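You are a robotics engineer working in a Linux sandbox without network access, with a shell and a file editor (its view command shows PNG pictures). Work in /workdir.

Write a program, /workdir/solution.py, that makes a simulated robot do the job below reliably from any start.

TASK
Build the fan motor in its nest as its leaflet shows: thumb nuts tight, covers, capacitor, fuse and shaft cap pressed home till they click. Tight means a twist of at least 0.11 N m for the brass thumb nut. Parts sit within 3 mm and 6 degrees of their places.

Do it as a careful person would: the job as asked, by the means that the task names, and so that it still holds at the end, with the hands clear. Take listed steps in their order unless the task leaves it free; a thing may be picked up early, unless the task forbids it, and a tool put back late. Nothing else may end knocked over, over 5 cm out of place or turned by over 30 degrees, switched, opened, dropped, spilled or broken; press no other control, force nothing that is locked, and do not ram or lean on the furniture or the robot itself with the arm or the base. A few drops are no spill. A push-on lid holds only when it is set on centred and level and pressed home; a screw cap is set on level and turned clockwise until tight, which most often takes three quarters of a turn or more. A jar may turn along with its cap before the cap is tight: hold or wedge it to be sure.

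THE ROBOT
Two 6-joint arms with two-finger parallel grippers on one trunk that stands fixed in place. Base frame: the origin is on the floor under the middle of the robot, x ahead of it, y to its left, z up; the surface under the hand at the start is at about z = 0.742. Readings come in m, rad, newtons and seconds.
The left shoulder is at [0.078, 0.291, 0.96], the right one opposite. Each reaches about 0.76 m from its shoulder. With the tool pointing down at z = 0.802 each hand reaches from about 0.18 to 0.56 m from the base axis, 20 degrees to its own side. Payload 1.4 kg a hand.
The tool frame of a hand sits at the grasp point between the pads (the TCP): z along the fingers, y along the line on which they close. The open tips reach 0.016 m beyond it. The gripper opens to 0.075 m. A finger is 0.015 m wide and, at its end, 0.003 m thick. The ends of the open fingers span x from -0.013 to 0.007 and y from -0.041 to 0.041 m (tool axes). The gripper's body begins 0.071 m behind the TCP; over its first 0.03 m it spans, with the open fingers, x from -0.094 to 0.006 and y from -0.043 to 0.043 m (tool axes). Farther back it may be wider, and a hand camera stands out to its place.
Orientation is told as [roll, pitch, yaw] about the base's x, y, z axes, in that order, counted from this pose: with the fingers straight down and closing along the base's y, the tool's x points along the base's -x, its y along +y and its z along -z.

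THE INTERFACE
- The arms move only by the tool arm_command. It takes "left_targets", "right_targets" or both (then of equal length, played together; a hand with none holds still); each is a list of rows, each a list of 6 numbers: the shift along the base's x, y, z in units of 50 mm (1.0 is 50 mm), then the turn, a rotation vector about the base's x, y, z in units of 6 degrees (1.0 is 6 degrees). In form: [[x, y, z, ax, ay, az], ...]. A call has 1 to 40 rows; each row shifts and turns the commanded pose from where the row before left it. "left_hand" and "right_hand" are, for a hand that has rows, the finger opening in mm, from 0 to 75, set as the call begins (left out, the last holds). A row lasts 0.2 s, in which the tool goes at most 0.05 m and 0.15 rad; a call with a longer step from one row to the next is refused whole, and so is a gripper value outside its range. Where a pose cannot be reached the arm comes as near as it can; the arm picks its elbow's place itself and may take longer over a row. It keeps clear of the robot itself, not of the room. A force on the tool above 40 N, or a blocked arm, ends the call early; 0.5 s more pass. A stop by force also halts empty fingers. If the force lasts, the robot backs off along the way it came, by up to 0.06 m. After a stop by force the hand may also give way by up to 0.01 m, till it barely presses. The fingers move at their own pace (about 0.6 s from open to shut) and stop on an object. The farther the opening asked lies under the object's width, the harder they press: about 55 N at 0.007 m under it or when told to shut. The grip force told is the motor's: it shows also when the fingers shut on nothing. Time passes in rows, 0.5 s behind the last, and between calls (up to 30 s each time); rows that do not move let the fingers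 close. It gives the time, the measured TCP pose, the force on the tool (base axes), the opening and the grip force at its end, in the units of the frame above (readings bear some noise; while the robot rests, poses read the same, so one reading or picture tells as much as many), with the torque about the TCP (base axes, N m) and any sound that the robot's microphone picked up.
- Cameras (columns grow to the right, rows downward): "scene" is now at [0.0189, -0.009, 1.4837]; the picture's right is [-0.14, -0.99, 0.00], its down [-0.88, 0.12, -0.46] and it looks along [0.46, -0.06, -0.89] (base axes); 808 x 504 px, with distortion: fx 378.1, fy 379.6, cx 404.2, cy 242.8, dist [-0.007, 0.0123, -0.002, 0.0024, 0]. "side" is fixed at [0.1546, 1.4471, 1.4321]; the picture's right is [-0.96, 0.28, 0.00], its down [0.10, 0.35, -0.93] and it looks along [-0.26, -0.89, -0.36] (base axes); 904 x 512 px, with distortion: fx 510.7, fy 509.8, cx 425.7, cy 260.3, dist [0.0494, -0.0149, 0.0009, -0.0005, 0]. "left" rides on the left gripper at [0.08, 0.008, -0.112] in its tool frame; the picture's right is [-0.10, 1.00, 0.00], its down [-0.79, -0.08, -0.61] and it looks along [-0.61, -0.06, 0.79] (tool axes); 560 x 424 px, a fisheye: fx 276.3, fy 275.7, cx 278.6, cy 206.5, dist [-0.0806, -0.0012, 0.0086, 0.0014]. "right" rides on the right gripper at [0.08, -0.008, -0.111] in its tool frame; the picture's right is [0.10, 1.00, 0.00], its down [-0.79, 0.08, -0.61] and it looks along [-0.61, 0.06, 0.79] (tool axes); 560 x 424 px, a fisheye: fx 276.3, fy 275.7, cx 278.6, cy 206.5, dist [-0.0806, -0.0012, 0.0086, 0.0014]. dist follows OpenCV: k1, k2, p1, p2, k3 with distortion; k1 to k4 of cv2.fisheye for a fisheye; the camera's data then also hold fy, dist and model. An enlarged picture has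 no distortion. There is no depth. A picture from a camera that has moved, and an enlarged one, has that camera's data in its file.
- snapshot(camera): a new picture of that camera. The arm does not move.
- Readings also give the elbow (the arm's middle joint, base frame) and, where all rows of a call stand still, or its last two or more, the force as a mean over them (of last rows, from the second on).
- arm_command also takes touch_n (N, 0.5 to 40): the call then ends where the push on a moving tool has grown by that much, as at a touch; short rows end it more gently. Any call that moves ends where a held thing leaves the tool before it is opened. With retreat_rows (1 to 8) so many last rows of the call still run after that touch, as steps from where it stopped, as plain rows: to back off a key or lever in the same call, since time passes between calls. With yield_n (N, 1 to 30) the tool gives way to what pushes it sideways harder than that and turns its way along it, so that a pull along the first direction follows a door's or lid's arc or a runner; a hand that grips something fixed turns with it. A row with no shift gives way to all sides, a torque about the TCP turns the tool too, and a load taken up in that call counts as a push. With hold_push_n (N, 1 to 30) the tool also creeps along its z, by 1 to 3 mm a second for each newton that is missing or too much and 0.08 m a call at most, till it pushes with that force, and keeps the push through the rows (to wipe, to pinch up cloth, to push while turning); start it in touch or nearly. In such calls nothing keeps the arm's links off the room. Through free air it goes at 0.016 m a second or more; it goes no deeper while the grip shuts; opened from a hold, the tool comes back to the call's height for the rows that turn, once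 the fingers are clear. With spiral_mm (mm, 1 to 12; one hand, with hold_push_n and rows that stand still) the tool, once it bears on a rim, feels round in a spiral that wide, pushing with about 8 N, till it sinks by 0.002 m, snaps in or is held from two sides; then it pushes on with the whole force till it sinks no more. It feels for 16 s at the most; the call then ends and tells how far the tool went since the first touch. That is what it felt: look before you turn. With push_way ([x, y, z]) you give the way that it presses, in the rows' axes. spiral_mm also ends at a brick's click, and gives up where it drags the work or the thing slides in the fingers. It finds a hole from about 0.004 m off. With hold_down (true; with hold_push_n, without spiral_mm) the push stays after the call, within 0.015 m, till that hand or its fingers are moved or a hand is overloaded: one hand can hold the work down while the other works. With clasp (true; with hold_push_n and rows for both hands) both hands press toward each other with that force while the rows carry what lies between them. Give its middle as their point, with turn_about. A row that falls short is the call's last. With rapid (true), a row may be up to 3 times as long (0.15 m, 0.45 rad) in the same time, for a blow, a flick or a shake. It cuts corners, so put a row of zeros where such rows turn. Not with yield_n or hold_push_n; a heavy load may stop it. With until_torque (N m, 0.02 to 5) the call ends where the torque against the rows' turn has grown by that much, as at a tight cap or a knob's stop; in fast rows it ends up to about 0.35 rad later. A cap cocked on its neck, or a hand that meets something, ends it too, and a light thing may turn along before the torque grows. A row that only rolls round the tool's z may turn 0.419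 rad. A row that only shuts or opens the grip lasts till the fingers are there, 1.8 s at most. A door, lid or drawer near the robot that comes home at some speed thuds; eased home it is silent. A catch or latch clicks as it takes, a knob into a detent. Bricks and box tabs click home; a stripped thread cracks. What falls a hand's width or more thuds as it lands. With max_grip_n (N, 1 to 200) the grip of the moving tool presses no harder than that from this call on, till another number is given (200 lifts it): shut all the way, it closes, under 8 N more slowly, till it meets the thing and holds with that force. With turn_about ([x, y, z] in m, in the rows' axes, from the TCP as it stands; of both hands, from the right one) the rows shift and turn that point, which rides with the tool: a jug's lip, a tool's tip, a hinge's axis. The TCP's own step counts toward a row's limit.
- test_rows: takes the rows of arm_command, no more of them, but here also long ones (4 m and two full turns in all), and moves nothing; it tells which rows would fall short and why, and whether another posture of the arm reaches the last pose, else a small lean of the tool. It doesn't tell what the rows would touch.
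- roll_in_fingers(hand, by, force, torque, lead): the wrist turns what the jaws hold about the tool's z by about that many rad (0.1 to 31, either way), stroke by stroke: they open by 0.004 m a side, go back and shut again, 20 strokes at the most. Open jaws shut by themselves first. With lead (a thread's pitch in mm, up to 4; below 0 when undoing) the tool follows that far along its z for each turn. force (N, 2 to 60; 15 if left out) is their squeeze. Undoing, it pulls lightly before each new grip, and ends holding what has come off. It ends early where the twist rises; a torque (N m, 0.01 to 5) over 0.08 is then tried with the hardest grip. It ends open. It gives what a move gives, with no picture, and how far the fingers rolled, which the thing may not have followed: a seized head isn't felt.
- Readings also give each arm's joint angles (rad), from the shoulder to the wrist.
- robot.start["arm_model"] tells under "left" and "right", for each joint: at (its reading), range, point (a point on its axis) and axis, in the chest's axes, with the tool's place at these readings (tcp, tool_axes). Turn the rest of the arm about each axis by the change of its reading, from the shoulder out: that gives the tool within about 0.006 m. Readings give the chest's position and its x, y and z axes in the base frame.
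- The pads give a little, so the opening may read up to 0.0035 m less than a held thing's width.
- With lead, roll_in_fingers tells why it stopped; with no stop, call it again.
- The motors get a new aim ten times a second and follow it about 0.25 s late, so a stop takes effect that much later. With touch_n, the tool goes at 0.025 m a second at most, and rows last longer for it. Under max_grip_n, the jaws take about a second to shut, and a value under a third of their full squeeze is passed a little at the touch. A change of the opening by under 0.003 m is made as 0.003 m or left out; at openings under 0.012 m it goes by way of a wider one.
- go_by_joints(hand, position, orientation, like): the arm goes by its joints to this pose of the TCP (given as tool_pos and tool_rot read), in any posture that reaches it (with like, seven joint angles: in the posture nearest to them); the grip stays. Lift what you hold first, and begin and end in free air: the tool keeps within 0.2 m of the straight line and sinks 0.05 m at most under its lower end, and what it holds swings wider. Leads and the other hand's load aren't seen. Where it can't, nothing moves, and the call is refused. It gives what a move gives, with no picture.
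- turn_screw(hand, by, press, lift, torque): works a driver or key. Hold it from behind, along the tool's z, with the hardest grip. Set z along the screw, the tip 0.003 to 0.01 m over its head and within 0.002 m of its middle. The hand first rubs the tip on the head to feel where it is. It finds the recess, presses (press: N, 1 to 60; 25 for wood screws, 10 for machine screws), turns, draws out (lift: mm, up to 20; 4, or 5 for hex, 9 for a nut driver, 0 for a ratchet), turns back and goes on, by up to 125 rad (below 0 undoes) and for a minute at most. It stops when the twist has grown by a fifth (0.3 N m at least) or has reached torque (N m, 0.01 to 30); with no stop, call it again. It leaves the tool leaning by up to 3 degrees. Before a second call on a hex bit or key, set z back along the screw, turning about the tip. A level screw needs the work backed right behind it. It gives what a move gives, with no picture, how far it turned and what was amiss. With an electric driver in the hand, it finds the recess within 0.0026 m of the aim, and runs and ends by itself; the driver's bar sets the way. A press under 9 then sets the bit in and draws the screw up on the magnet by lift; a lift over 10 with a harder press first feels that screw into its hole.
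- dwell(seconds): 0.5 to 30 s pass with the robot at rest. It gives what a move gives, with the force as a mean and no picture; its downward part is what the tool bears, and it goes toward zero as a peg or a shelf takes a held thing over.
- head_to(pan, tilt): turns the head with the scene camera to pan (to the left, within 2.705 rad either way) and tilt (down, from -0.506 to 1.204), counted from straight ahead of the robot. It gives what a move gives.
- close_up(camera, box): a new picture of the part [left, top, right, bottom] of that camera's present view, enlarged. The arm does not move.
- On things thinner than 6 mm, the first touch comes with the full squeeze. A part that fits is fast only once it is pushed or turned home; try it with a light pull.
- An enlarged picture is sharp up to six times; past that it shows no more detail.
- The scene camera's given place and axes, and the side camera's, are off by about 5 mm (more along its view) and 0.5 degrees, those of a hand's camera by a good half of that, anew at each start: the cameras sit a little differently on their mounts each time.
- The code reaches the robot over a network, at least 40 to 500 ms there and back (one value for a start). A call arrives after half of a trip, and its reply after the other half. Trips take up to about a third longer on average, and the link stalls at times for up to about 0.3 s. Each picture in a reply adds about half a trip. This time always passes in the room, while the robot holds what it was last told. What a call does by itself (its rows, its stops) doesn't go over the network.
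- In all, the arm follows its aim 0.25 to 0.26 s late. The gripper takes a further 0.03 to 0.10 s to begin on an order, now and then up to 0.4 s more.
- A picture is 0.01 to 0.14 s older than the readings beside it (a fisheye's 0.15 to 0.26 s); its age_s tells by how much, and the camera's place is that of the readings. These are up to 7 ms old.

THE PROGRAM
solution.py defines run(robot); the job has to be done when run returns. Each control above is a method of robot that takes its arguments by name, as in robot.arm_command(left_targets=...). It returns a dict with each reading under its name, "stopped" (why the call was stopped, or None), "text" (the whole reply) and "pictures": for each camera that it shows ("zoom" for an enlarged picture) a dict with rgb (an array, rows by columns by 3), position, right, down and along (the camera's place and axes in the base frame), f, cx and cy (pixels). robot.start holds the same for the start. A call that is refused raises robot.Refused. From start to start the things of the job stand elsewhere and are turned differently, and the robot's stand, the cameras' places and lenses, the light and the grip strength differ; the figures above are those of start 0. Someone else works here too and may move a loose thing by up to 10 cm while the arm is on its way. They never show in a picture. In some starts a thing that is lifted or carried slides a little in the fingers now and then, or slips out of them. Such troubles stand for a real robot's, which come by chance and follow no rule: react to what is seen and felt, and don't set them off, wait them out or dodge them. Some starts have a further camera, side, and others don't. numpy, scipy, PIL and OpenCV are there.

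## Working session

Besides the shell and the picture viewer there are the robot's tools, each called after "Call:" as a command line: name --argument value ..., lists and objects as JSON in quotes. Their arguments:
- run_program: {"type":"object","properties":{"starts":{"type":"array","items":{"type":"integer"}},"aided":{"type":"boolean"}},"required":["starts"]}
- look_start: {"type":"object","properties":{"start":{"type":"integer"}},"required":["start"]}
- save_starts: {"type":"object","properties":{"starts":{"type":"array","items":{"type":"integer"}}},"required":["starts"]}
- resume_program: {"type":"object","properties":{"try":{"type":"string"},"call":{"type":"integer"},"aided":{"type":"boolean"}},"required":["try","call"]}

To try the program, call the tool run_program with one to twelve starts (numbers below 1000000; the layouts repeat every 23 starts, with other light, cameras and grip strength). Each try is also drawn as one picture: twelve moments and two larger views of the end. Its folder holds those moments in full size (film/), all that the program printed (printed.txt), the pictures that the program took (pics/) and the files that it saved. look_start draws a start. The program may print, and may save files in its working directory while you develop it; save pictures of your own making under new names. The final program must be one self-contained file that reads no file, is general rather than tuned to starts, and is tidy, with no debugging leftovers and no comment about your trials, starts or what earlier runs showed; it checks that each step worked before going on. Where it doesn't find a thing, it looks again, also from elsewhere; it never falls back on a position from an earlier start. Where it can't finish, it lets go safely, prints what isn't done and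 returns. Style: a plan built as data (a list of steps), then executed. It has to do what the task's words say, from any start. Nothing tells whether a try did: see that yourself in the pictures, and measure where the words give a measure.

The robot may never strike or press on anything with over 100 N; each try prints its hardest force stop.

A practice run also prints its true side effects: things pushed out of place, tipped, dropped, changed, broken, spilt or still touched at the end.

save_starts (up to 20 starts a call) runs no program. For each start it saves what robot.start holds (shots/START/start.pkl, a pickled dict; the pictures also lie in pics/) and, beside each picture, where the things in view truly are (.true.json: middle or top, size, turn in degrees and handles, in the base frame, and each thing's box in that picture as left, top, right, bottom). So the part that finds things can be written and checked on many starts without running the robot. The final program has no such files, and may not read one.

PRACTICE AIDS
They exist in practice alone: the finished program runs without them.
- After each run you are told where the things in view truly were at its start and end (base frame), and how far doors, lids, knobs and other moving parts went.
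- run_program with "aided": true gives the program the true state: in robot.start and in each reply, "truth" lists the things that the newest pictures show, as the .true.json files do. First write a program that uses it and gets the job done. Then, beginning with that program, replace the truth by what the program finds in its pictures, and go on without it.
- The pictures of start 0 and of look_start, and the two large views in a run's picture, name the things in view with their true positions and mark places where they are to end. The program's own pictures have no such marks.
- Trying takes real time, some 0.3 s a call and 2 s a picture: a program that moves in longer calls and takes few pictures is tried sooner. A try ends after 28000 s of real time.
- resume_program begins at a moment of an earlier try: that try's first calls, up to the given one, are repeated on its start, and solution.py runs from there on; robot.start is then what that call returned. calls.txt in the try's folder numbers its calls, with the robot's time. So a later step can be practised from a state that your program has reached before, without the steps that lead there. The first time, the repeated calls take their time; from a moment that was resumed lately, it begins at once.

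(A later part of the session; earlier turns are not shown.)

```bash
cd /workdir && wc -l src/*.py && ls dev
```

```text
   111 src/00_head.py
   154 src/10_solids.py
   174 src/20_models.py
   241 src/30_vision.py
   192 src/35_survey.py
    57 src/40_belief.py
   121 src/45_arm.py
   178 src/50_hand.py
   280 src/55_bench.py
   315 src/60_planner.py
    92 src/65_travel.py
   173 src/70_skills.py
   170 src/72_fitting.py
    94 src/75_screw.py
   194 src/90_plan.py
  2546 total
__pycache__
a1.py
a2.py
a3.py
b1.py
bias.py
build.py
c1.py
c2.py
c3.py
c4.py
calib.py
cap0.py
capm.py
core.py
desc_an.py
dry.py
e.sh
e1.py
e2.pkl
e2.py
e3.py
e4.py
e5.py
ed.py
enters.py
f1.py
f2.py
g1.py
harness.py
kin0.py
l.sh
ld.py
m1.py
m2.py
m3.py
m4.py
m5.py
mem.py
mem2.py
mk.py
mk0.py
mk1.py
mk2.py
mk3.py
mk4.py
mock0.py
n1.py
nest.pkl
ortho.py
p1.py
p10.py
p11.py
p12.py
p13.py
p2.py
p3.py
p3.sh
p4.py
p5.py
p5.sh
p6.py
p7.py
p8.py
p9.py
q1.py
r1.py
r2.py
r3.py
reach.py
s.sh
st1.py
st2.py
st3.py
sup.py
util.py
v.py
v2.py
x0.py
x_desc.py
xc.py
```

```bash
cd /workdir && cat src/72_fitting.py src/90_plan.py
```

```text
# ---------------------------------------------------------------- fitting a part

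class Fitting:
    """A held part on its way down into its seat."""

    OFFSETS = np.array([(0, 0), (0, 0), (1.3, 0), (-1.3, 0), (0, 1), (0, -1), (2.4, 0), (-2.4, 0), (1.2, 1.2), (-1.2, -1.2),
                        (1.2, -1.2), (-1.2, 1.2)]) * MM

    def __init__(self, bench, thing, step, plan):
        self.bench, self.thing, self.step, self.plan, self.hand = bench, thing, step, plan, plan.hand
        self.goal = plan.tool @ inverse(plan.grasp)
        self.seat = pose(carry(bench.pose(bench.nest), np.array(step.seat) * MM), turn_onto(self.goal[:3, 2], UP) @ self.goal[:3, :3])
        self.drops = self.goal[2, 3] > self.seat[2, 3] + 2 * MM
        self.leans = angle_between(self.goal[:3, 2], UP) > 2.5 * DEG
        self.shallow = step.lead < 4
        self.guide = bench.last_built(step.guide)
        self.widest = min(0.45 * thing.kind.bulk.half.min(), 7 * MM)

    @property
    def point(self):
        return self.bench.belief[self.thing][:3, 3]

    def foot(self):
        return self.bench.pose(self.thing)[:3, 3]

    def height(self):
        return self.foot()[2] - TABLE_Z

    def proud(self):
        """How far the part is over its seat."""
        return self.foot()[2] - self.seat[2, 3]

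    def target(self, height, guided=False):
        """The place of the part's foot at a height over the table; if guided, on the axis of the part that it meets."""
        place = np.r_[self.goal[:2, 3], TABLE_Z + height]
        if guided and self.guide is not self.bench.nest:
            place[:2] = carry(self.bench.pose(self.guide), UP * self.guide.kind.height)[:2]
        return place

    def tool(self, place):
        return pose(place, self.goal[:3, :3]) @ inverse(self.bench.belief[self.thing])

    def look(self, place):
        bench = self.bench
        bench.orient(self.hand)
        bench.belief.loosen(self.thing, bench.IN_HAND / 9)
        bench.check_hold(self.hand, self.thing, [place - UP * 0.015])
        bench.study(self.hand, bench.view, self.guide)

    def line_up(self, height):
        for _ in range(4):
            self.look(self.target(height, True))
            over = self.target(height + 8 * MM, True)
            if clearance(gripper(self.hand.width), self.tool(self.goal[:3, 3]), self.bench.obstacles(), 0) < -4 * MM:
                raise Trouble(f"the {self.thing.name} has moved in the fingers")
            tilt = np.linalg.norm(vector_of(self.bench.pose(self.thing) @ inverse(self.goal)))
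            if np.linalg.norm((self.foot() - over) * [1, 1, 0.5]) < 3.5 * MM and tilt < 2 * DEG:
                break
            self.hand.settle(self.hand.line(self.tool(over), 0.01))

    def inside(self, gate, guided):
        """Whether the part is seen to be in a gate. Of a shallow one, its height alone does not tell."""
        miss = self.foot() - self.target(gate - self.step.lead * MM, guided)
        if not self.shallow:
            return np.linalg.norm(miss[:2]) < 6 * MM and self.height() < gate - 2.2 * MM
        miss[2], ray = max(miss[2] - (self.goal - self.seat)[2, 3], 0), unit(self.foot() - self.hand.camera()[:3, 3])
        return np.linalg.norm(miss - ray * (miss @ ray) / 2) < 1.4 * MM

    def enter(self, gate, guided):
        """Pokes the part into a gate; if it meets the rim, rubs it about there until it sinks in or is caught in the middle."""
        hand, drift, extra, trail, on_rim = self.hand, np.zeros(3), np.zeros(3), [], False
        sight = spin(2, heading(self.foot() - hand.camera()[:3, 3]))[:, :2]
        for k, offset in enumerate(self.OFFSETS):
            place = self.target(gate, guided) + sight @ offset
            if not on_rim:
                if k or abs(self.height() - gate - 7 * MM) > 4 * MM:
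                    hand.glide(self.tool(place + UP * 7 * MM))
                hand.home_in(self.point, place + UP * 7 * MM, (1, 1, 4))
                hand.glide(self.tool(place - drift - UP * min(self.step.lead, 4) * MM))
                if not self.shallow and self.inside(gate, guided):
                    return
                drift = np.clip(drift + (self.foot() - place) * [0.5, 0.5, 0], -3 * MM, 3 * MM)
            if self.step.gently:
                hand.rub(self.tool(place - drift - UP * 4 * MM), self.point, 0, 0)
            else:
                hand.rub(self.tool(place + extra - UP * MM), self.point, 1.2 + 0.1 * k, min((1 + k) * MM, self.widest))
            self.look(place)
            aside = np.linalg.norm((self.foot() - self.target(gate, guided))[:2])
            trail.append(self.foot())
            caught = k > 2 and aside < 1.5 * MM and np.ptp(trail[-3:], axis=0).max() < 0.5 * MM and self.height() < gate + MM
            if caught or self.inside(gate, guided):
                return
            on_rim = not self.step.gently and (aside < 4 * MM or self.height() > gate + MM)
            if on_rim:
                extra = np.clip(extra + (place - self.foot()) * [0.5, 0.5, 0], -4 * MM, 4 * MM)
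            else:
                hand.rise(gate + 7 * MM - self.height())
        self.thing.sure = -1.0 if self.thing.sure < 3 else 2.0
        raise Trouble(f"the {self.thing.name} does not go in")

    def lower(self, height, force):
        """Lets the part down to a height, where it bears on what it meets."""
        tool = self.tool(self.target(height))
        self.hand.rub(tool, self.point, force, force * 2 * MM, self.hand.line(tool, 3 * MM))

    def run(self):
        gates, end = np.array(self.step.gates) * MM, self.goal[2, 3] - TABLE_Z
        top = max(self.step.top * MM, end)
        travel(self.bench, self.hand, self.tool(self.target(top + 12 * MM, True)))
        try:
            self.line_up(top)
            for k, gate in enumerate(gates[gates > end + 2 * MM]):
                self.enter(gate, k == 0)
            if not self.shallow:
                self.lower(end, 0 if self.drops else 2)
        except Trouble:
            self.hand.rise(max(0, top + 12 * MM - self.height()))
            raise

    def accept(self):
        """Takes the part to be as low as its seat, which the camera cannot tell so well."""
        self.bench.belief.values[self.thing] = moved(self.bench.pose(self.thing), -UP * self.proud())

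    def sits(self, proud, lean):
        """Whether the part is at most so many mm over its seat, and leans by at most so many degrees."""
        return self.proud() < proud * MM and angle_between(self.bench.pose(self.thing)[:3, 2], UP) < lean * DEG

    def inspect(self):
        """Looks how the part sits once it is let go, from elsewhere too if it does not show well."""
        bench, hand, thing = self.bench, self.hand, self.thing
        hand.settle([hand.q])
        for swivel in (None, -0.6, 0.6):
            bench.put(thing, self.seat, spread((0.8, 0.8, 2), (2, 2, 1)))
            if swivel:
                travel(bench, hand, vantage(bench, hand, self.foot(), 0.17, swivel, 0.3))
            bench.orient(hand)
            if bench.look(hand, thing, spread(3, 6), need=0.45) or thing.clicked:
                return
        thing.lost, thing.built = True, False
        raise Trouble(f"the {thing.name} is not in its seat")

    def thumb(self, most):
        """Presses on the part, which was let go, with the fingertips."""
        bench, hand, turn = self.bench, self.hand, self.plan.tool[:3, :3]
        opening, height = np.array(self.thing.kind.thumb) * MM
        tip = FINGERTIPS[np.argmin(FINGERTIPS @ turn[2])]
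        touch = pose(carry(bench.pose(self.thing), UP * height) - turn @ tip, turn)
        if np.linalg.norm((touch - hand.true())[:3, 3]) > 0.05:
            travel(bench, hand, moved(touch, UP * 0.06), self.plan.opening)
        hand.settle(hand.line(moved(touch, UP * 8 * MM), 0.008))
        hand.grip(opening)
        bench.orient(hand)
        hand.sounds = ""
        hand.rub(touch, tip, 1.5, 0, hand.line(touch, 3 * MM))
        self.press(moved(touch, -UP * self.proud()), tip, most)
        hand.grip(self.plan.opening)
        hand.glide(moved(touch, UP * 0.02))

    def press(self, tool, point, most):
        """Pushes a point of the tool down ever harder, until there is a click; then eases off."""
        hand, force, aim = self.hand, 0, tool
        while force < most and not hand.clicked():
            aim = moved(tool, UP * max(0, (carry(hand.true(), point) - carry(tool, point))[2]))
            force = 0 if hand.push(aim, point, np.linspace(force, force + 4, 4)[1:]) else force + 4
            if not force:
                break
        hand.push(aim, point, np.linspace(force, 0, 4))
        self.thing.clicked |= hand.clicked()


# ---------------------------------------------------------------- the plan

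@dataclass
class Look:
    """Map the table from the head, with the hands out of sight."""

    def __str__(self):
        return "find the nest and the parts"

    def do(self, bench):
        for hand in bench.hands:
            hand.move([hand.rest])
        bench.survey()


@dataclass
class Calibrate:
    """Learn an arm's errors from a few views of the nest."""
    side: str

    def __str__(self):
        return f"find the {self.side} hand's true place"

    def do(self, bench):
        calibrate(bench, next(hand for hand in bench.hands if hand.side == self.side))


@dataclass
class Place:
    """Fetch a part and set it into its seat."""
    part: str
    seat: tuple             # where its foot ends, in the nest's frame (mm)
    gates: tuple            # heights of its foot at which it has to find a way in (mm)
    guide: str = "nest"     # what it meets at the first gate
    over: float = 0.0       # the height of what it must be lifted over, if that is above the first gate (mm)
    drops: tuple = (0,)     # how far over its seat it may be let go, where the fingers cannot follow (mm)
    tilts: tuple = (0,)     # how far it may lean about the nest's y when let go, to keep the fingers off the posts (deg)
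    lead: float = 4.0       # how far it slips into a gate without being pushed (mm)
    tight: bool = False     # whether it has to be pushed in
    cocks: float = 5.0      # how far it may lean once let go, and be left in (deg)
    gently: bool = False    # whether its guide is loose, and must not be rubbed on

    def __str__(self):
        return f"set the {self.part} in"

    @property
    def top(self):
        return max(self.over, self.gates[0])

    def goals(self, bench):
        seat, half = bench.pose(bench.nest) @ pose(np.array(self.seat) * MM), KINDS[self.part].bulk.half[0]
        return [(seat @ pose(UP * (drop * MM + half * abs(tilt) * DEG), spin(1, tilt * DEG)),
                 (self.top - self.seat[2] - drop + 14) * MM, drop / 3 + abs(tilt) / 2) for drop in self.drops for tilt in self.tilts]

    def do(self, bench):
        thing, plan = fetch(bench, self.part, self.goals(bench))
        plan.hand.sounds = ""
        fitting = thing.fitting = Fitting(bench, thing, self, plan)
        fitting.run()
        if self.tight and not (fitting.drops or fitting.leans):
            fitting.press(fitting.tool(fitting.seat[:3, 3]), fitting.point, 24)
        let_go(bench, plan.hand, plan.opening, 0.025)
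        fitting.inspect()
        if not thing.clicked and not fitting.sits(12 if self.tight else 2.5, self.cocks):
            raise Trouble(f"the {self.part} does not sit right")
        if not self.tight:
            fitting.accept()
        thing.built = True
        bench.placed.append(thing)


@dataclass
class Gather:
    """Bring the parts nearer that the motor would shut off once it is built up."""

    def __str__(self):
        return "gather the parts behind the nest"

    @staticmethod
    def shut_off(bench, thing):
        places = [step for step in PLAN if isinstance(step, Place)]
        turn = max(k for k, step in enumerate(places) if step.part == thing.name)
        motor = np.vstack([carry(bench.pose(bench.nest), KINDS[step.part].skin + np.array(step.seat) * MM) for step in places[:turn + 1]])
        obstacles = np.r_[bench.obstacles(bench.loose()), np.c_[motor, np.full(len(motor), 6 * MM)]]
        return not easiest(sum(starts_of(bench, thing, obstacles), []))

    def do(self, bench):
        for _ in range(8):
            if not any(self.shut_off(bench, thing) and make_room(bench, thing) for thing in bench.loose()):
                break


@dataclass
class PutBack:
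    """Return the wooden stand, unturned, if it had to make way."""

    def __str__(self):
        return "put the stand back"

    def do(self, bench):
        home = bench.stand.home
        if home is not None and np.linalg.norm((T := bench.pose(seek(bench, "stand")))[:3, 3] - home) > 15 * MM:
            set_aside(bench, *fetch(bench, "stand", [(pose(home, T[:3, :3]), 0.035, 0)]))


@dataclass
class Press:
    """Press a part home, if it is not yet: till it clicks or, if it has no catch, till it is seen to be down."""
    part: str
    clicks: bool = True
    force: float = 28.0     # N, for the first of three ever harder tries

    def __str__(self):
        return f"press the {self.part} home"

    def do(self, bench):
        if not bench.placed[-1].built:
            bench.placed[-1].fitting.step.do(bench)
        thing = bench.placed[-1]
        for more in (0, 4, 8):
            if thing.clicked or not self.clicks and thing.fitting.sits(1.5, 4):
                break
            thing.fitting.thumb(self.force + more)
            thing.fitting.inspect()
        if not thing.clicked and not thing.fitting.sits(2.5, 5):
            thing.built = False
            raise Trouble(f"the {self.part} does not go home")
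        if self.clicks and not thing.clicked:
            print(f"The {self.part} is seen to be down, but no click was heard.")
        thing.fitting.accept()


@dataclass
class Screw:
    """Screw the nut that was set on last down tight."""
    seat: tuple

    def __str__(self):
        return "screw the thumb nut tight"

    def do(self, bench):
        screw_down(bench, bench.last_built("nut"), carry(bench.pose(bench.nest), np.array(self.seat) * MM))


TRIES = 7
SHAFT_TOP = 149.3
PLAN = [
    Look(), Calibrate("left"), Calibrate("right"),
    Place("fuse", (-66, 0, 13), (17,), tilts=(0, -4, -8), lead=2.6, tight=True, cocks=10), Press("fuse"),
    Place("capacitor", (66, 0, 13), (17,), tilts=(0, 4, 8), lead=2.4, tight=True, cocks=10), Press("capacitor"),
    Place("bush", (0, 0, 13), (23.1,), lead=1.2, tight=True), Press("bush", clicks=False),
    Place("felt ring", (0, 0, 13), (33,), drops=(10, 14), tight=True, cocks=22),
    Press("felt ring", clicks=False, force=4),
    Place("black cover", (0, 0, 13), (29,), "felt ring", drops=(0, 3, 6, 10), tight=True), Press("black cover"),
    Place("spacer", (0, 0, 35.5), (38,), "black cover", lead=2.5),
    Gather(),
    Place("stator", (0, 0, 38), (88,)),
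    Place("rotor", (0, 0, 14.3), (47.5,), "spacer", over=80, gently=True),
    Place("spacer", (0, 0, 70), (SHAFT_TOP,), "rotor", drops=(0, 4, 8)),
    Place("shield", (0, 0, 68), (133.5, 100), "rotor"),
    *(step for x, y in POSTS for step in (Place("nut", (x, y, 92.3), (100,)), Screw((x, y, 86.8)))),
    Place("bush", (0, 0, 86.8), (SHAFT_TOP,), "rotor", tight=True), Press("bush", clicks=False),
    Place("felt ring", (0, 0, 86.8), (106.8,), "rotor", over=SHAFT_TOP, drops=(10, 14), tight=True, cocks=22),
    Press("felt ring", clicks=False, force=4),
    Place("blue cover", (0, 0, 86.8), (128.8, 102.8), "rotor", over=SHAFT_TOP, drops=(0, 3, 6, 10), tight=True),
    Press("blue cover"),
    Place("shaft cap", (0, 0, 129.5), (SHAFT_TOP,), "rotor", tight=True), Press("shaft cap"),
    PutBack(),
]


def perform(bench, step):
    """Does a step, with a fresh look at the table after each mishap; tells whether it worked."""
    for _ in range(TRIES):
        with tolerated():
            if not any(hand.burden for hand in bench.hands):
                step.do(bench)
                return True
        with tolerated():
            clear_hands(bench)
            bench.survey()
    return False


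def run(robot):
    bench = Bench(robot, [step.part for step in PLAN if isinstance(step, Place)])
    for k, step in enumerate(PLAN):
        if not perform(bench, step):
            print("Not done:", "; ".join(map(str, PLAN[k:])))
            break
    with tolerated():
        clear_hands(bench)
```

```bash
cd /workdir && cat src/45_arm.py src/50_hand.py
```

```text
# ---------------------------------------------------------------- an arm

FULL_GRIP, LIGHT_GRIP = 200, 9      # N


class Arm:
    """An arm's joints, from the base to the wrist's roll, and its commands."""

    LINKS = [(2, (0.02, 0, 0)), (1, (0, 0, 0.264)), (1, (0.245, 0, 0.06)), (1, (0.074, 0, 0)),
             (2, (0, 0, 0)), (0, (0.1662, 0, -0.044))]
    TOOL = spin(1, np.pi / 2)
    LOW = np.array([-1.9, -0.7, -1.17, -1.53, -1.53, -2.05])
    HIGH = np.array([1.9, 2.0, 1.47, 1.53, 1.53, 2.05])
    STRAIGHT = -np.arctan2(0.245, 0.06)
    STRETCH = np.array([0, -0.49, 1, -0.51, 0, 0])      # bends the elbow and leaves the tool's direction and height
    STIFFNESS = np.array([80, 80, 80, 10, 10, 10.0])

    def __init__(self, robot, side):
        self.robot, self.side = robot, side
        self.sign = 1 if side == "left" else -1
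        self.base = np.array([0.06, 0.3 * self.sign, 0.9604])
        self.rest = np.array([1.35 * self.sign, -0.03, 0.21, 1.39, 0, 0])
        self.sounds, self.most_grip = "", FULL_GRIP
        self.read(robot.start)
        self.aim, self.sent = self.q, self.reading

    def read(self, reply):
        turn = Rotation.from_euler("xyz", reply[self.side + "_tool_rot"]).as_matrix() @ DOWN
        self.reading = pose(reply[self.side + "_tool_pos"], turn)
        self.q = self.solve(self.reading)
        self.wrench = np.r_[reply[self.side + "_ft_force"], reply[self.side + "_torque"]]
        self.width, self.squeeze = reply[self.side + "_gripper_width"], reply[self.side + "_grasp_force"]
        self.sounds += "".join(line for line in reply.get("text", "").splitlines() if line.startswith("heard"))
        self.reply = reply

    def chain(self, q):
        """The places and axes of the joints, the TCP's place last, and the tool's pose."""
        turn, places, axes = np.eye(3), [np.broadcast_to(self.base, q.shape[:-1] + (3,))], []
        for k, (axis, link) in enumerate(self.LINKS):
            turn = turn @ spin(axis, q[..., k])
            axes.append(turn[..., axis])
            places.append(places[-1] + turn @ link)
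        tool = np.broadcast_to(np.eye(4), q.shape[:-1] + (4, 4)).copy()
        tool[..., :3, :3], tool[..., :3, 3] = turn @ self.TOOL, places[-1]
        return np.stack(places, -2), np.stack(axes, -2), tool

    def tool(self, q):
        return self.chain(q)[2]

    def solve(self, tool, least_bend=0.0):
        """The joints for tool poses; out of reach, the elbow comes out as straight as it may be."""
        turn = tool[..., :3, :3] @ self.TOOL.T
        wrist = tool[..., :3, 3] - turn @ self.LINKS[5][1] - self.base
        yaw = np.arctan2(wrist[..., 1], wrist[..., 0])
        turn = spin(2, -yaw) @ turn
        pitch = np.arctan2(-turn[..., 2, 0], turn[..., 0, 0])
        out = np.hypot(wrist[..., 0], wrist[..., 1]) - 0.02 - 0.074 * np.cos(pitch)
        up = wrist[..., 2] + 0.074 * np.sin(pitch)
        upper, fore = 0.264, np.hypot(0.245, 0.06)
        bend = np.arccos(np.clip((out ** 2 + up ** 2 - upper ** 2 - fore ** 2) / (2 * upper * fore), -1, 1))
        bend = np.maximum(bend, least_bend)
        shoulder = np.arctan2(out, up) - np.arctan2(fore * np.sin(bend), upper + fore * np.cos(bend))
        elbow = bend + self.STRAIGHT
        return np.stack([yaw, shoulder, elbow, pitch - shoulder - elbow, np.arcsin(np.clip(turn[..., 1, 0], -1, 1)),
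                         np.arctan2(-turn[..., 1, 2], turn[..., 1, 1])], -1)

    def slack(self, q):
        """How far the joints are from their nearest limit."""
        return np.minimum(q - self.LOW, self.HIGH - q).min(-1)

    def jacobian(self, q, point=(0, 0, 0)):
        places, axes, tool = self.chain(q)
        return np.c_[np.cross(axes, carry(tool, np.array(point)) - places[:-1]), axes].T

    def forcing(self, q, force, point, torque=(0, 0, 0)):
        """What to add to the joints' aim so that a point of the tool pushes with a force."""
        return self.jacobian(q, point).T @ np.r_[force, torque] / self.STIFFNESS

    def rows(self, aims):
        """Rows of arm_command through these joint aims, with more put in where a step is too long."""
        rows = []
        for aim in aims:
            for count in itertools.count(1):
                poses = np.r_[[self.sent], self.tool(np.linspace(self.aim, aim, count + 1)[1:])]
                shifts = np.diff(poses[:, :3, 3], axis=0)
                turns = vector_of(poses[1:, :3, :3] @ poses[:-1, :3, :3].transpose(0, 2, 1))
                if np.linalg.norm(shifts, axis=1).max() < 0.047 and np.linalg.norm(turns, axis=1).max() < 0.145:
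                    break
            rows += np.c_[shifts / 0.05, turns / (6 * DEG)].tolist()
            self.aim, self.sent = aim, poses[-1]
        return rows

    def follow(self, path, opening=None, most_grip=FULL_GRIP):
        """Runs through joint places, a row each at least; returns why it was stopped, if it was."""
        path = path + np.outer(np.maximum(self.LOW[2] + 0.04 - np.array(path)[:, 2], 0), self.STRETCH)
        rows = self.rows(np.clip(path, self.LOW - [0, 0.3, 0, 0, 0, 0], self.HIGH))
        options = {}
        if opening is not None:
            options[self.side + "_hand"] = float(np.clip(opening / MM, 0, 75))
            if most_grip != self.most_grip:
                options["max_grip_n"] = self.most_grip = most_grip
        for k in range(0, len(rows), 40):
            try:
                self.read(self.robot.arm_command(**{self.side + "_targets": rows[k:k + 40]}, **options))
            except self.robot.Refused as refusal:
                self.anchor()
                raise Trouble(f"a move was refused: {refusal}") from refusal
            if stopped := self.reply["stopped"]:
                self.anchor()
                return stopped
        return None

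    def anchor(self):
        """Makes the present pose the commanded one, which a stop leaves known only roughly."""
        self.aim, self.sent = self.q, self.reading
        with contextlib.suppress(self.robot.Refused):
            self.read(self.robot.go_by_joints(hand=self.side, position=self.reply[self.side + "_tool_pos"],
                                              orientation=self.reply[self.side + "_tool_rot"],
                                              like=self.reply[self.side + "_joint angles"]))


# ---------------------------------------------------------------- a hand: an arm with its errors and its camera

def way_out(tool):
    """The direction in which open fingers come off what lies between them: up, and sideways too if the hand is rolled."""
    closing = tool[:3, 1]
    return unit(UP - closing * closing[2]) if abs(closing[2]) > 0.2 else UP


class Hand(Arm):
    """Moves and looks in the table's true frame, by what is believed of the arm's errors."""

    DRAG = np.array([4, 10, 9.5, 6.5, 6.3, 7]) * 1e-3
    SHAKE = np.array([1.5, 1.5, -1.3, -1.3, 1.1, 1.1, -0.9, -0.9, 0.7, 0.7, -0.5, -0.5, 0, 0, 0])
    PLAY = np.array([2, 2.5, 2.5, 2, 1.2, 1]) * 1e-3
    WANDER = np.array([3, 6, 8, 6, 4, 4]) * 1e-3
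    CENTRE = np.array([0.5, 0, TABLE_Z])

    def __init__(self, robot, side, belief):
        super().__init__(robot, side)
        self.belief = belief
        first = robot.start["pictures"][side]
        self.lens = {key: first[key] for key in ("f", "cx", "cy", "dist")}
        self.offsets, self.wander, self.play, self.mount = ((side, n) for n in ("offsets", "wander", "play", "mount"))
        self.errors = ["stand", self.offsets, self.wander, self.play, self.mount]
        belief.set(self.offsets, np.zeros(6), np.diag(np.array([0.025, 0.025, 0.04, 0.06, 0.04, 0.05]) ** 2))
        belief.set(self.wander, np.zeros(6), np.diag(self.WANDER ** 2))
        belief.set(self.play, np.zeros(6), np.diag(self.PLAY ** 2))
        belief.set(self.mount, inverse(self.reading) @ camera_of(first), spread(3, 0.4))
        self.trim, self.burden = np.zeros(6), None
        self.calibrated = False

    def error(self):
        return self.belief[self.offsets] + self.belief[self.wander] + self.belief[self.play]

    def true(self, q=None):
        """The tool's true pose at these joint readings, or now."""
        return motion(self.belief["stand"], self.CENTRE) @ self.tool((self.q if q is None else q) + self.error())

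    def joints(self, tools):
        """The joint readings at which the tool truly has these poses."""
        error = self.error()
        least_bend = self.LOW[2] + error[2] - self.STRAIGHT
        return self.solve(inverse(motion(self.belief["stand"], self.CENTRE)) @ tools, max(least_bend, 0.1)) - error

    def reaches(self, tools, margin=0.06):
        q = self.joints(tools)
        return (self.slack(q) > margin) & (q[..., 2] + self.error()[2] > self.LOW[2])

    def camera(self):
        return self.true() @ self.belief[self.mount]

    def picture(self, points, margin):
        """An enlarged view of some points and of a margin (m) round them."""
        local = carry(inverse(self.camera()), points)
        angle = np.minimum(np.arctan2(np.linalg.norm(local[:, :2], axis=1), local[:, 2]), 1.2)
        radius = self.lens["f"] * angle * (1 + self.lens["dist"][0] * angle ** 2)
        pixels = np.array([self.lens["cx"], self.lens["cy"]]) + unit(local[:, :2]) * radius[:, None]
        pixels = np.clip(pixels, (70, 10), (490, 330))
        half = np.ptp(pixels, axis=0).max() / 2 + self.lens["f"] * margin / np.linalg.norm(local, axis=1).min()
        half = np.clip(half, 45, 165)
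        middle = np.clip((pixels.min(0) + pixels.max(0)) / 2, half, (560 - half, 424 - half))
        box = np.r_[middle - half, middle + half].tolist()
        return View(self.robot.close_up(camera=self.side, box=box)["pictures"]["zoom"], self.camera(), spread((0, 0, 2), 0.7))

    def carrying(self, q):
        return self.forcing(q, UP * self.burden[0], self.burden[1]) if self.burden else 0

    def gearing(self, q):
        """How the trim acts on the joints. Its third part stretches the arm, by the same length at any bend of the elbow."""
        rates = np.eye(6)
        rates[:, 2] = self.STRETCH / max(np.sin((q[2] - self.STRAIGHT) / 2), 0.1)
        return rates

    def bias(self, q):
        """What the aim must differ from the joints for the arm to carry itself and its load."""
        return self.gearing(q) @ self.trim + self.carrying(q)

    def pressed(self):
        """Whether something pushes the tool aside or holds it up."""
        return np.linalg.norm(self.wrench[:2]) > 5 or self.wrench[2] > 2.5

    def drag(self, q):
        """How far each joint trails its aim, by a friction that grows with the weight of the hand and its load."""
        return self.DRAG + 0.07 * np.abs(self.forcing(q, UP * 7, (-0.044, 0, -0.09)) + self.carrying(q))

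    def swing(self, q):
        """A change of aim that just takes every joint through its friction."""
        return (self.drag(q) + 2e-3) * [1, 1, -1, 1, 1, 1]

    def leading(self, path):
        """Aims for a path that run ahead of it by each joint's friction."""
        aims, drag = [], self.drag(self.q)
        lead = self.aim - self.bias(self.q) - self.q
        for before, q in zip([self.q, *path], path):
            lead = np.clip(np.clip(lead, -drag, drag) + 12 * (q - before), -drag, drag)
            aims.append(q + self.bias(q) + lead)
        return aims

    def send(self, aims, opening=None, most_grip=FULL_GRIP):
        """Runs through joint aims, and lets the belief forget what the move has changed."""
        before, span = self.q, np.ptp(np.r_[[self.q], aims], axis=0)
        stopped = self.follow(aims, opening, most_grip)
        travel = np.maximum(np.abs(self.q - before), span - 2.6 * self.DRAG)
        for name, size, keep in ((self.play, self.PLAY, np.exp(-travel / 0.008)),
                                 (self.wander, self.WANDER, np.full(6, np.exp(-np.linalg.norm(self.q - before) / 1.5)))):
            self.belief.fade(name, keep, size)
        return stopped

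    def move(self, path, opening=None):
        return self.send([q + self.bias(q) for q in path], opening)

    def line(self, goal, step, start=None):
        """Joint places along a straight way of the tool."""
        start = self.true() if start is None else start
        twist = twist_of(goal @ inverse(start), start[:3, 3])
        count = int(max(np.linalg.norm(twist[:3]) / step, np.linalg.norm(twist[3:]) / 0.1)) + 1
        return self.joints(np.array([motion(twist * (k + 1) / count, start[:3, 3]) @ start for k in range(count)]))

    def settle(self, path, opening=None, shake=SHAKE):
        """Runs a path in free air and ends with fading shakes, which take the joints through their friction."""
        swing = self.swing(path[-1])
        if stopped := self.move([*path, *(path[-1] + np.outer(shake, swing))], opening):
            raise Trouble(stopped)
        if not self.pressed():
            miss = path[-1] - self.q
            share = np.clip(np.abs(miss / swing).max() / 2, 0.3, 0.8)
            self.trim = np.clip(self.trim + share * np.linalg.solve(self.gearing(self.q), miss), -0.016, 0.016)

    def glide(self, *tools):
        """Goes slowly and straight from pose to pose."""
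        aims = self.leading(np.vstack([self.line(end, 4 * MM, start) for start, end in zip([None, *tools], tools)]))
        return self.send([*aims, aims[-1]])

    def rise(self, height):
        self.glide(moved(self.true(), UP * height))

    def withdraw(self, distance):
        self.glide(moved(self.true(), way_out(self.true()) * distance))

    def rub(self, tool, point, force, radius, lead=()):
        """Touches down at a pose and bears on it, shaking and circling ever less, so that a held part feels about."""
        share, swing = np.linspace(0, 1, len(self.SHAKE)), self.swing(self.q)
        circle = spin(2, 16 * share + self.reply["time_s"])[:, :, 0] * radius * np.interp(share, (0, 0.2, 0.85), (0, 1, 0))[:, None]
        path = self.joints(np.array([moved(tool, shift) for shift in circle]))
        self.send([*self.leading(lead), *(q + self.bias(q) + self.forcing(q, -UP * force * min(1, 4 * part), point) + shake * swing
                                          for q, part, shake in zip(path, share, self.SHAKE))])

    def push(self, tool, point, forces):
        """Aims at a pose and pushes a point of the tool straight down on top of that, a row for each force."""
        q = self.joints(tool)
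        return self.move([q + self.forcing(q, -UP * force, point) for force in forces])

    def home_in(self, point, place, within):
        """Nudges a point of the tool toward a place, till it is within some mm of it along each axis."""
        for _ in range(3):
            miss = place - carry(self.true(), point)
            if np.linalg.norm(miss / within) < MM or np.linalg.norm(self.wrench[:3]) > 5:
                break
            self.nudge(point, miss)

    def nudge(self, point, shift):
        """Shifts a point of the tool a little by shoulder and wrist alone, while friction holds the rest."""
        joints = [1, 3, 4]
        rates = self.jacobian(self.q + self.error(), point)[:3, joints]
        step = np.zeros(6)
        step[joints] = np.linalg.solve(rates.T @ rates + 0.03 ** 2 * np.eye(3), rates.T @ shift)
        way, drag = np.sign(step), self.drag(self.q)
        slack = np.clip(0.9 * drag - (self.aim - self.bias(self.q) - self.q) * way, 0, 2.2 * drag)
        aim = self.aim + (way * slack + step) * (np.abs(step) > 1e-3)
        self.send([(self.aim + aim) / 2, aim])

    def grip(self, opening, most=FULL_GRIP):
        self.send([self.aim] * (2 if most == FULL_GRIP else 7), opening, most)

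    def clicked(self):
        return "snap" in self.sounds or "click" in self.sounds
```

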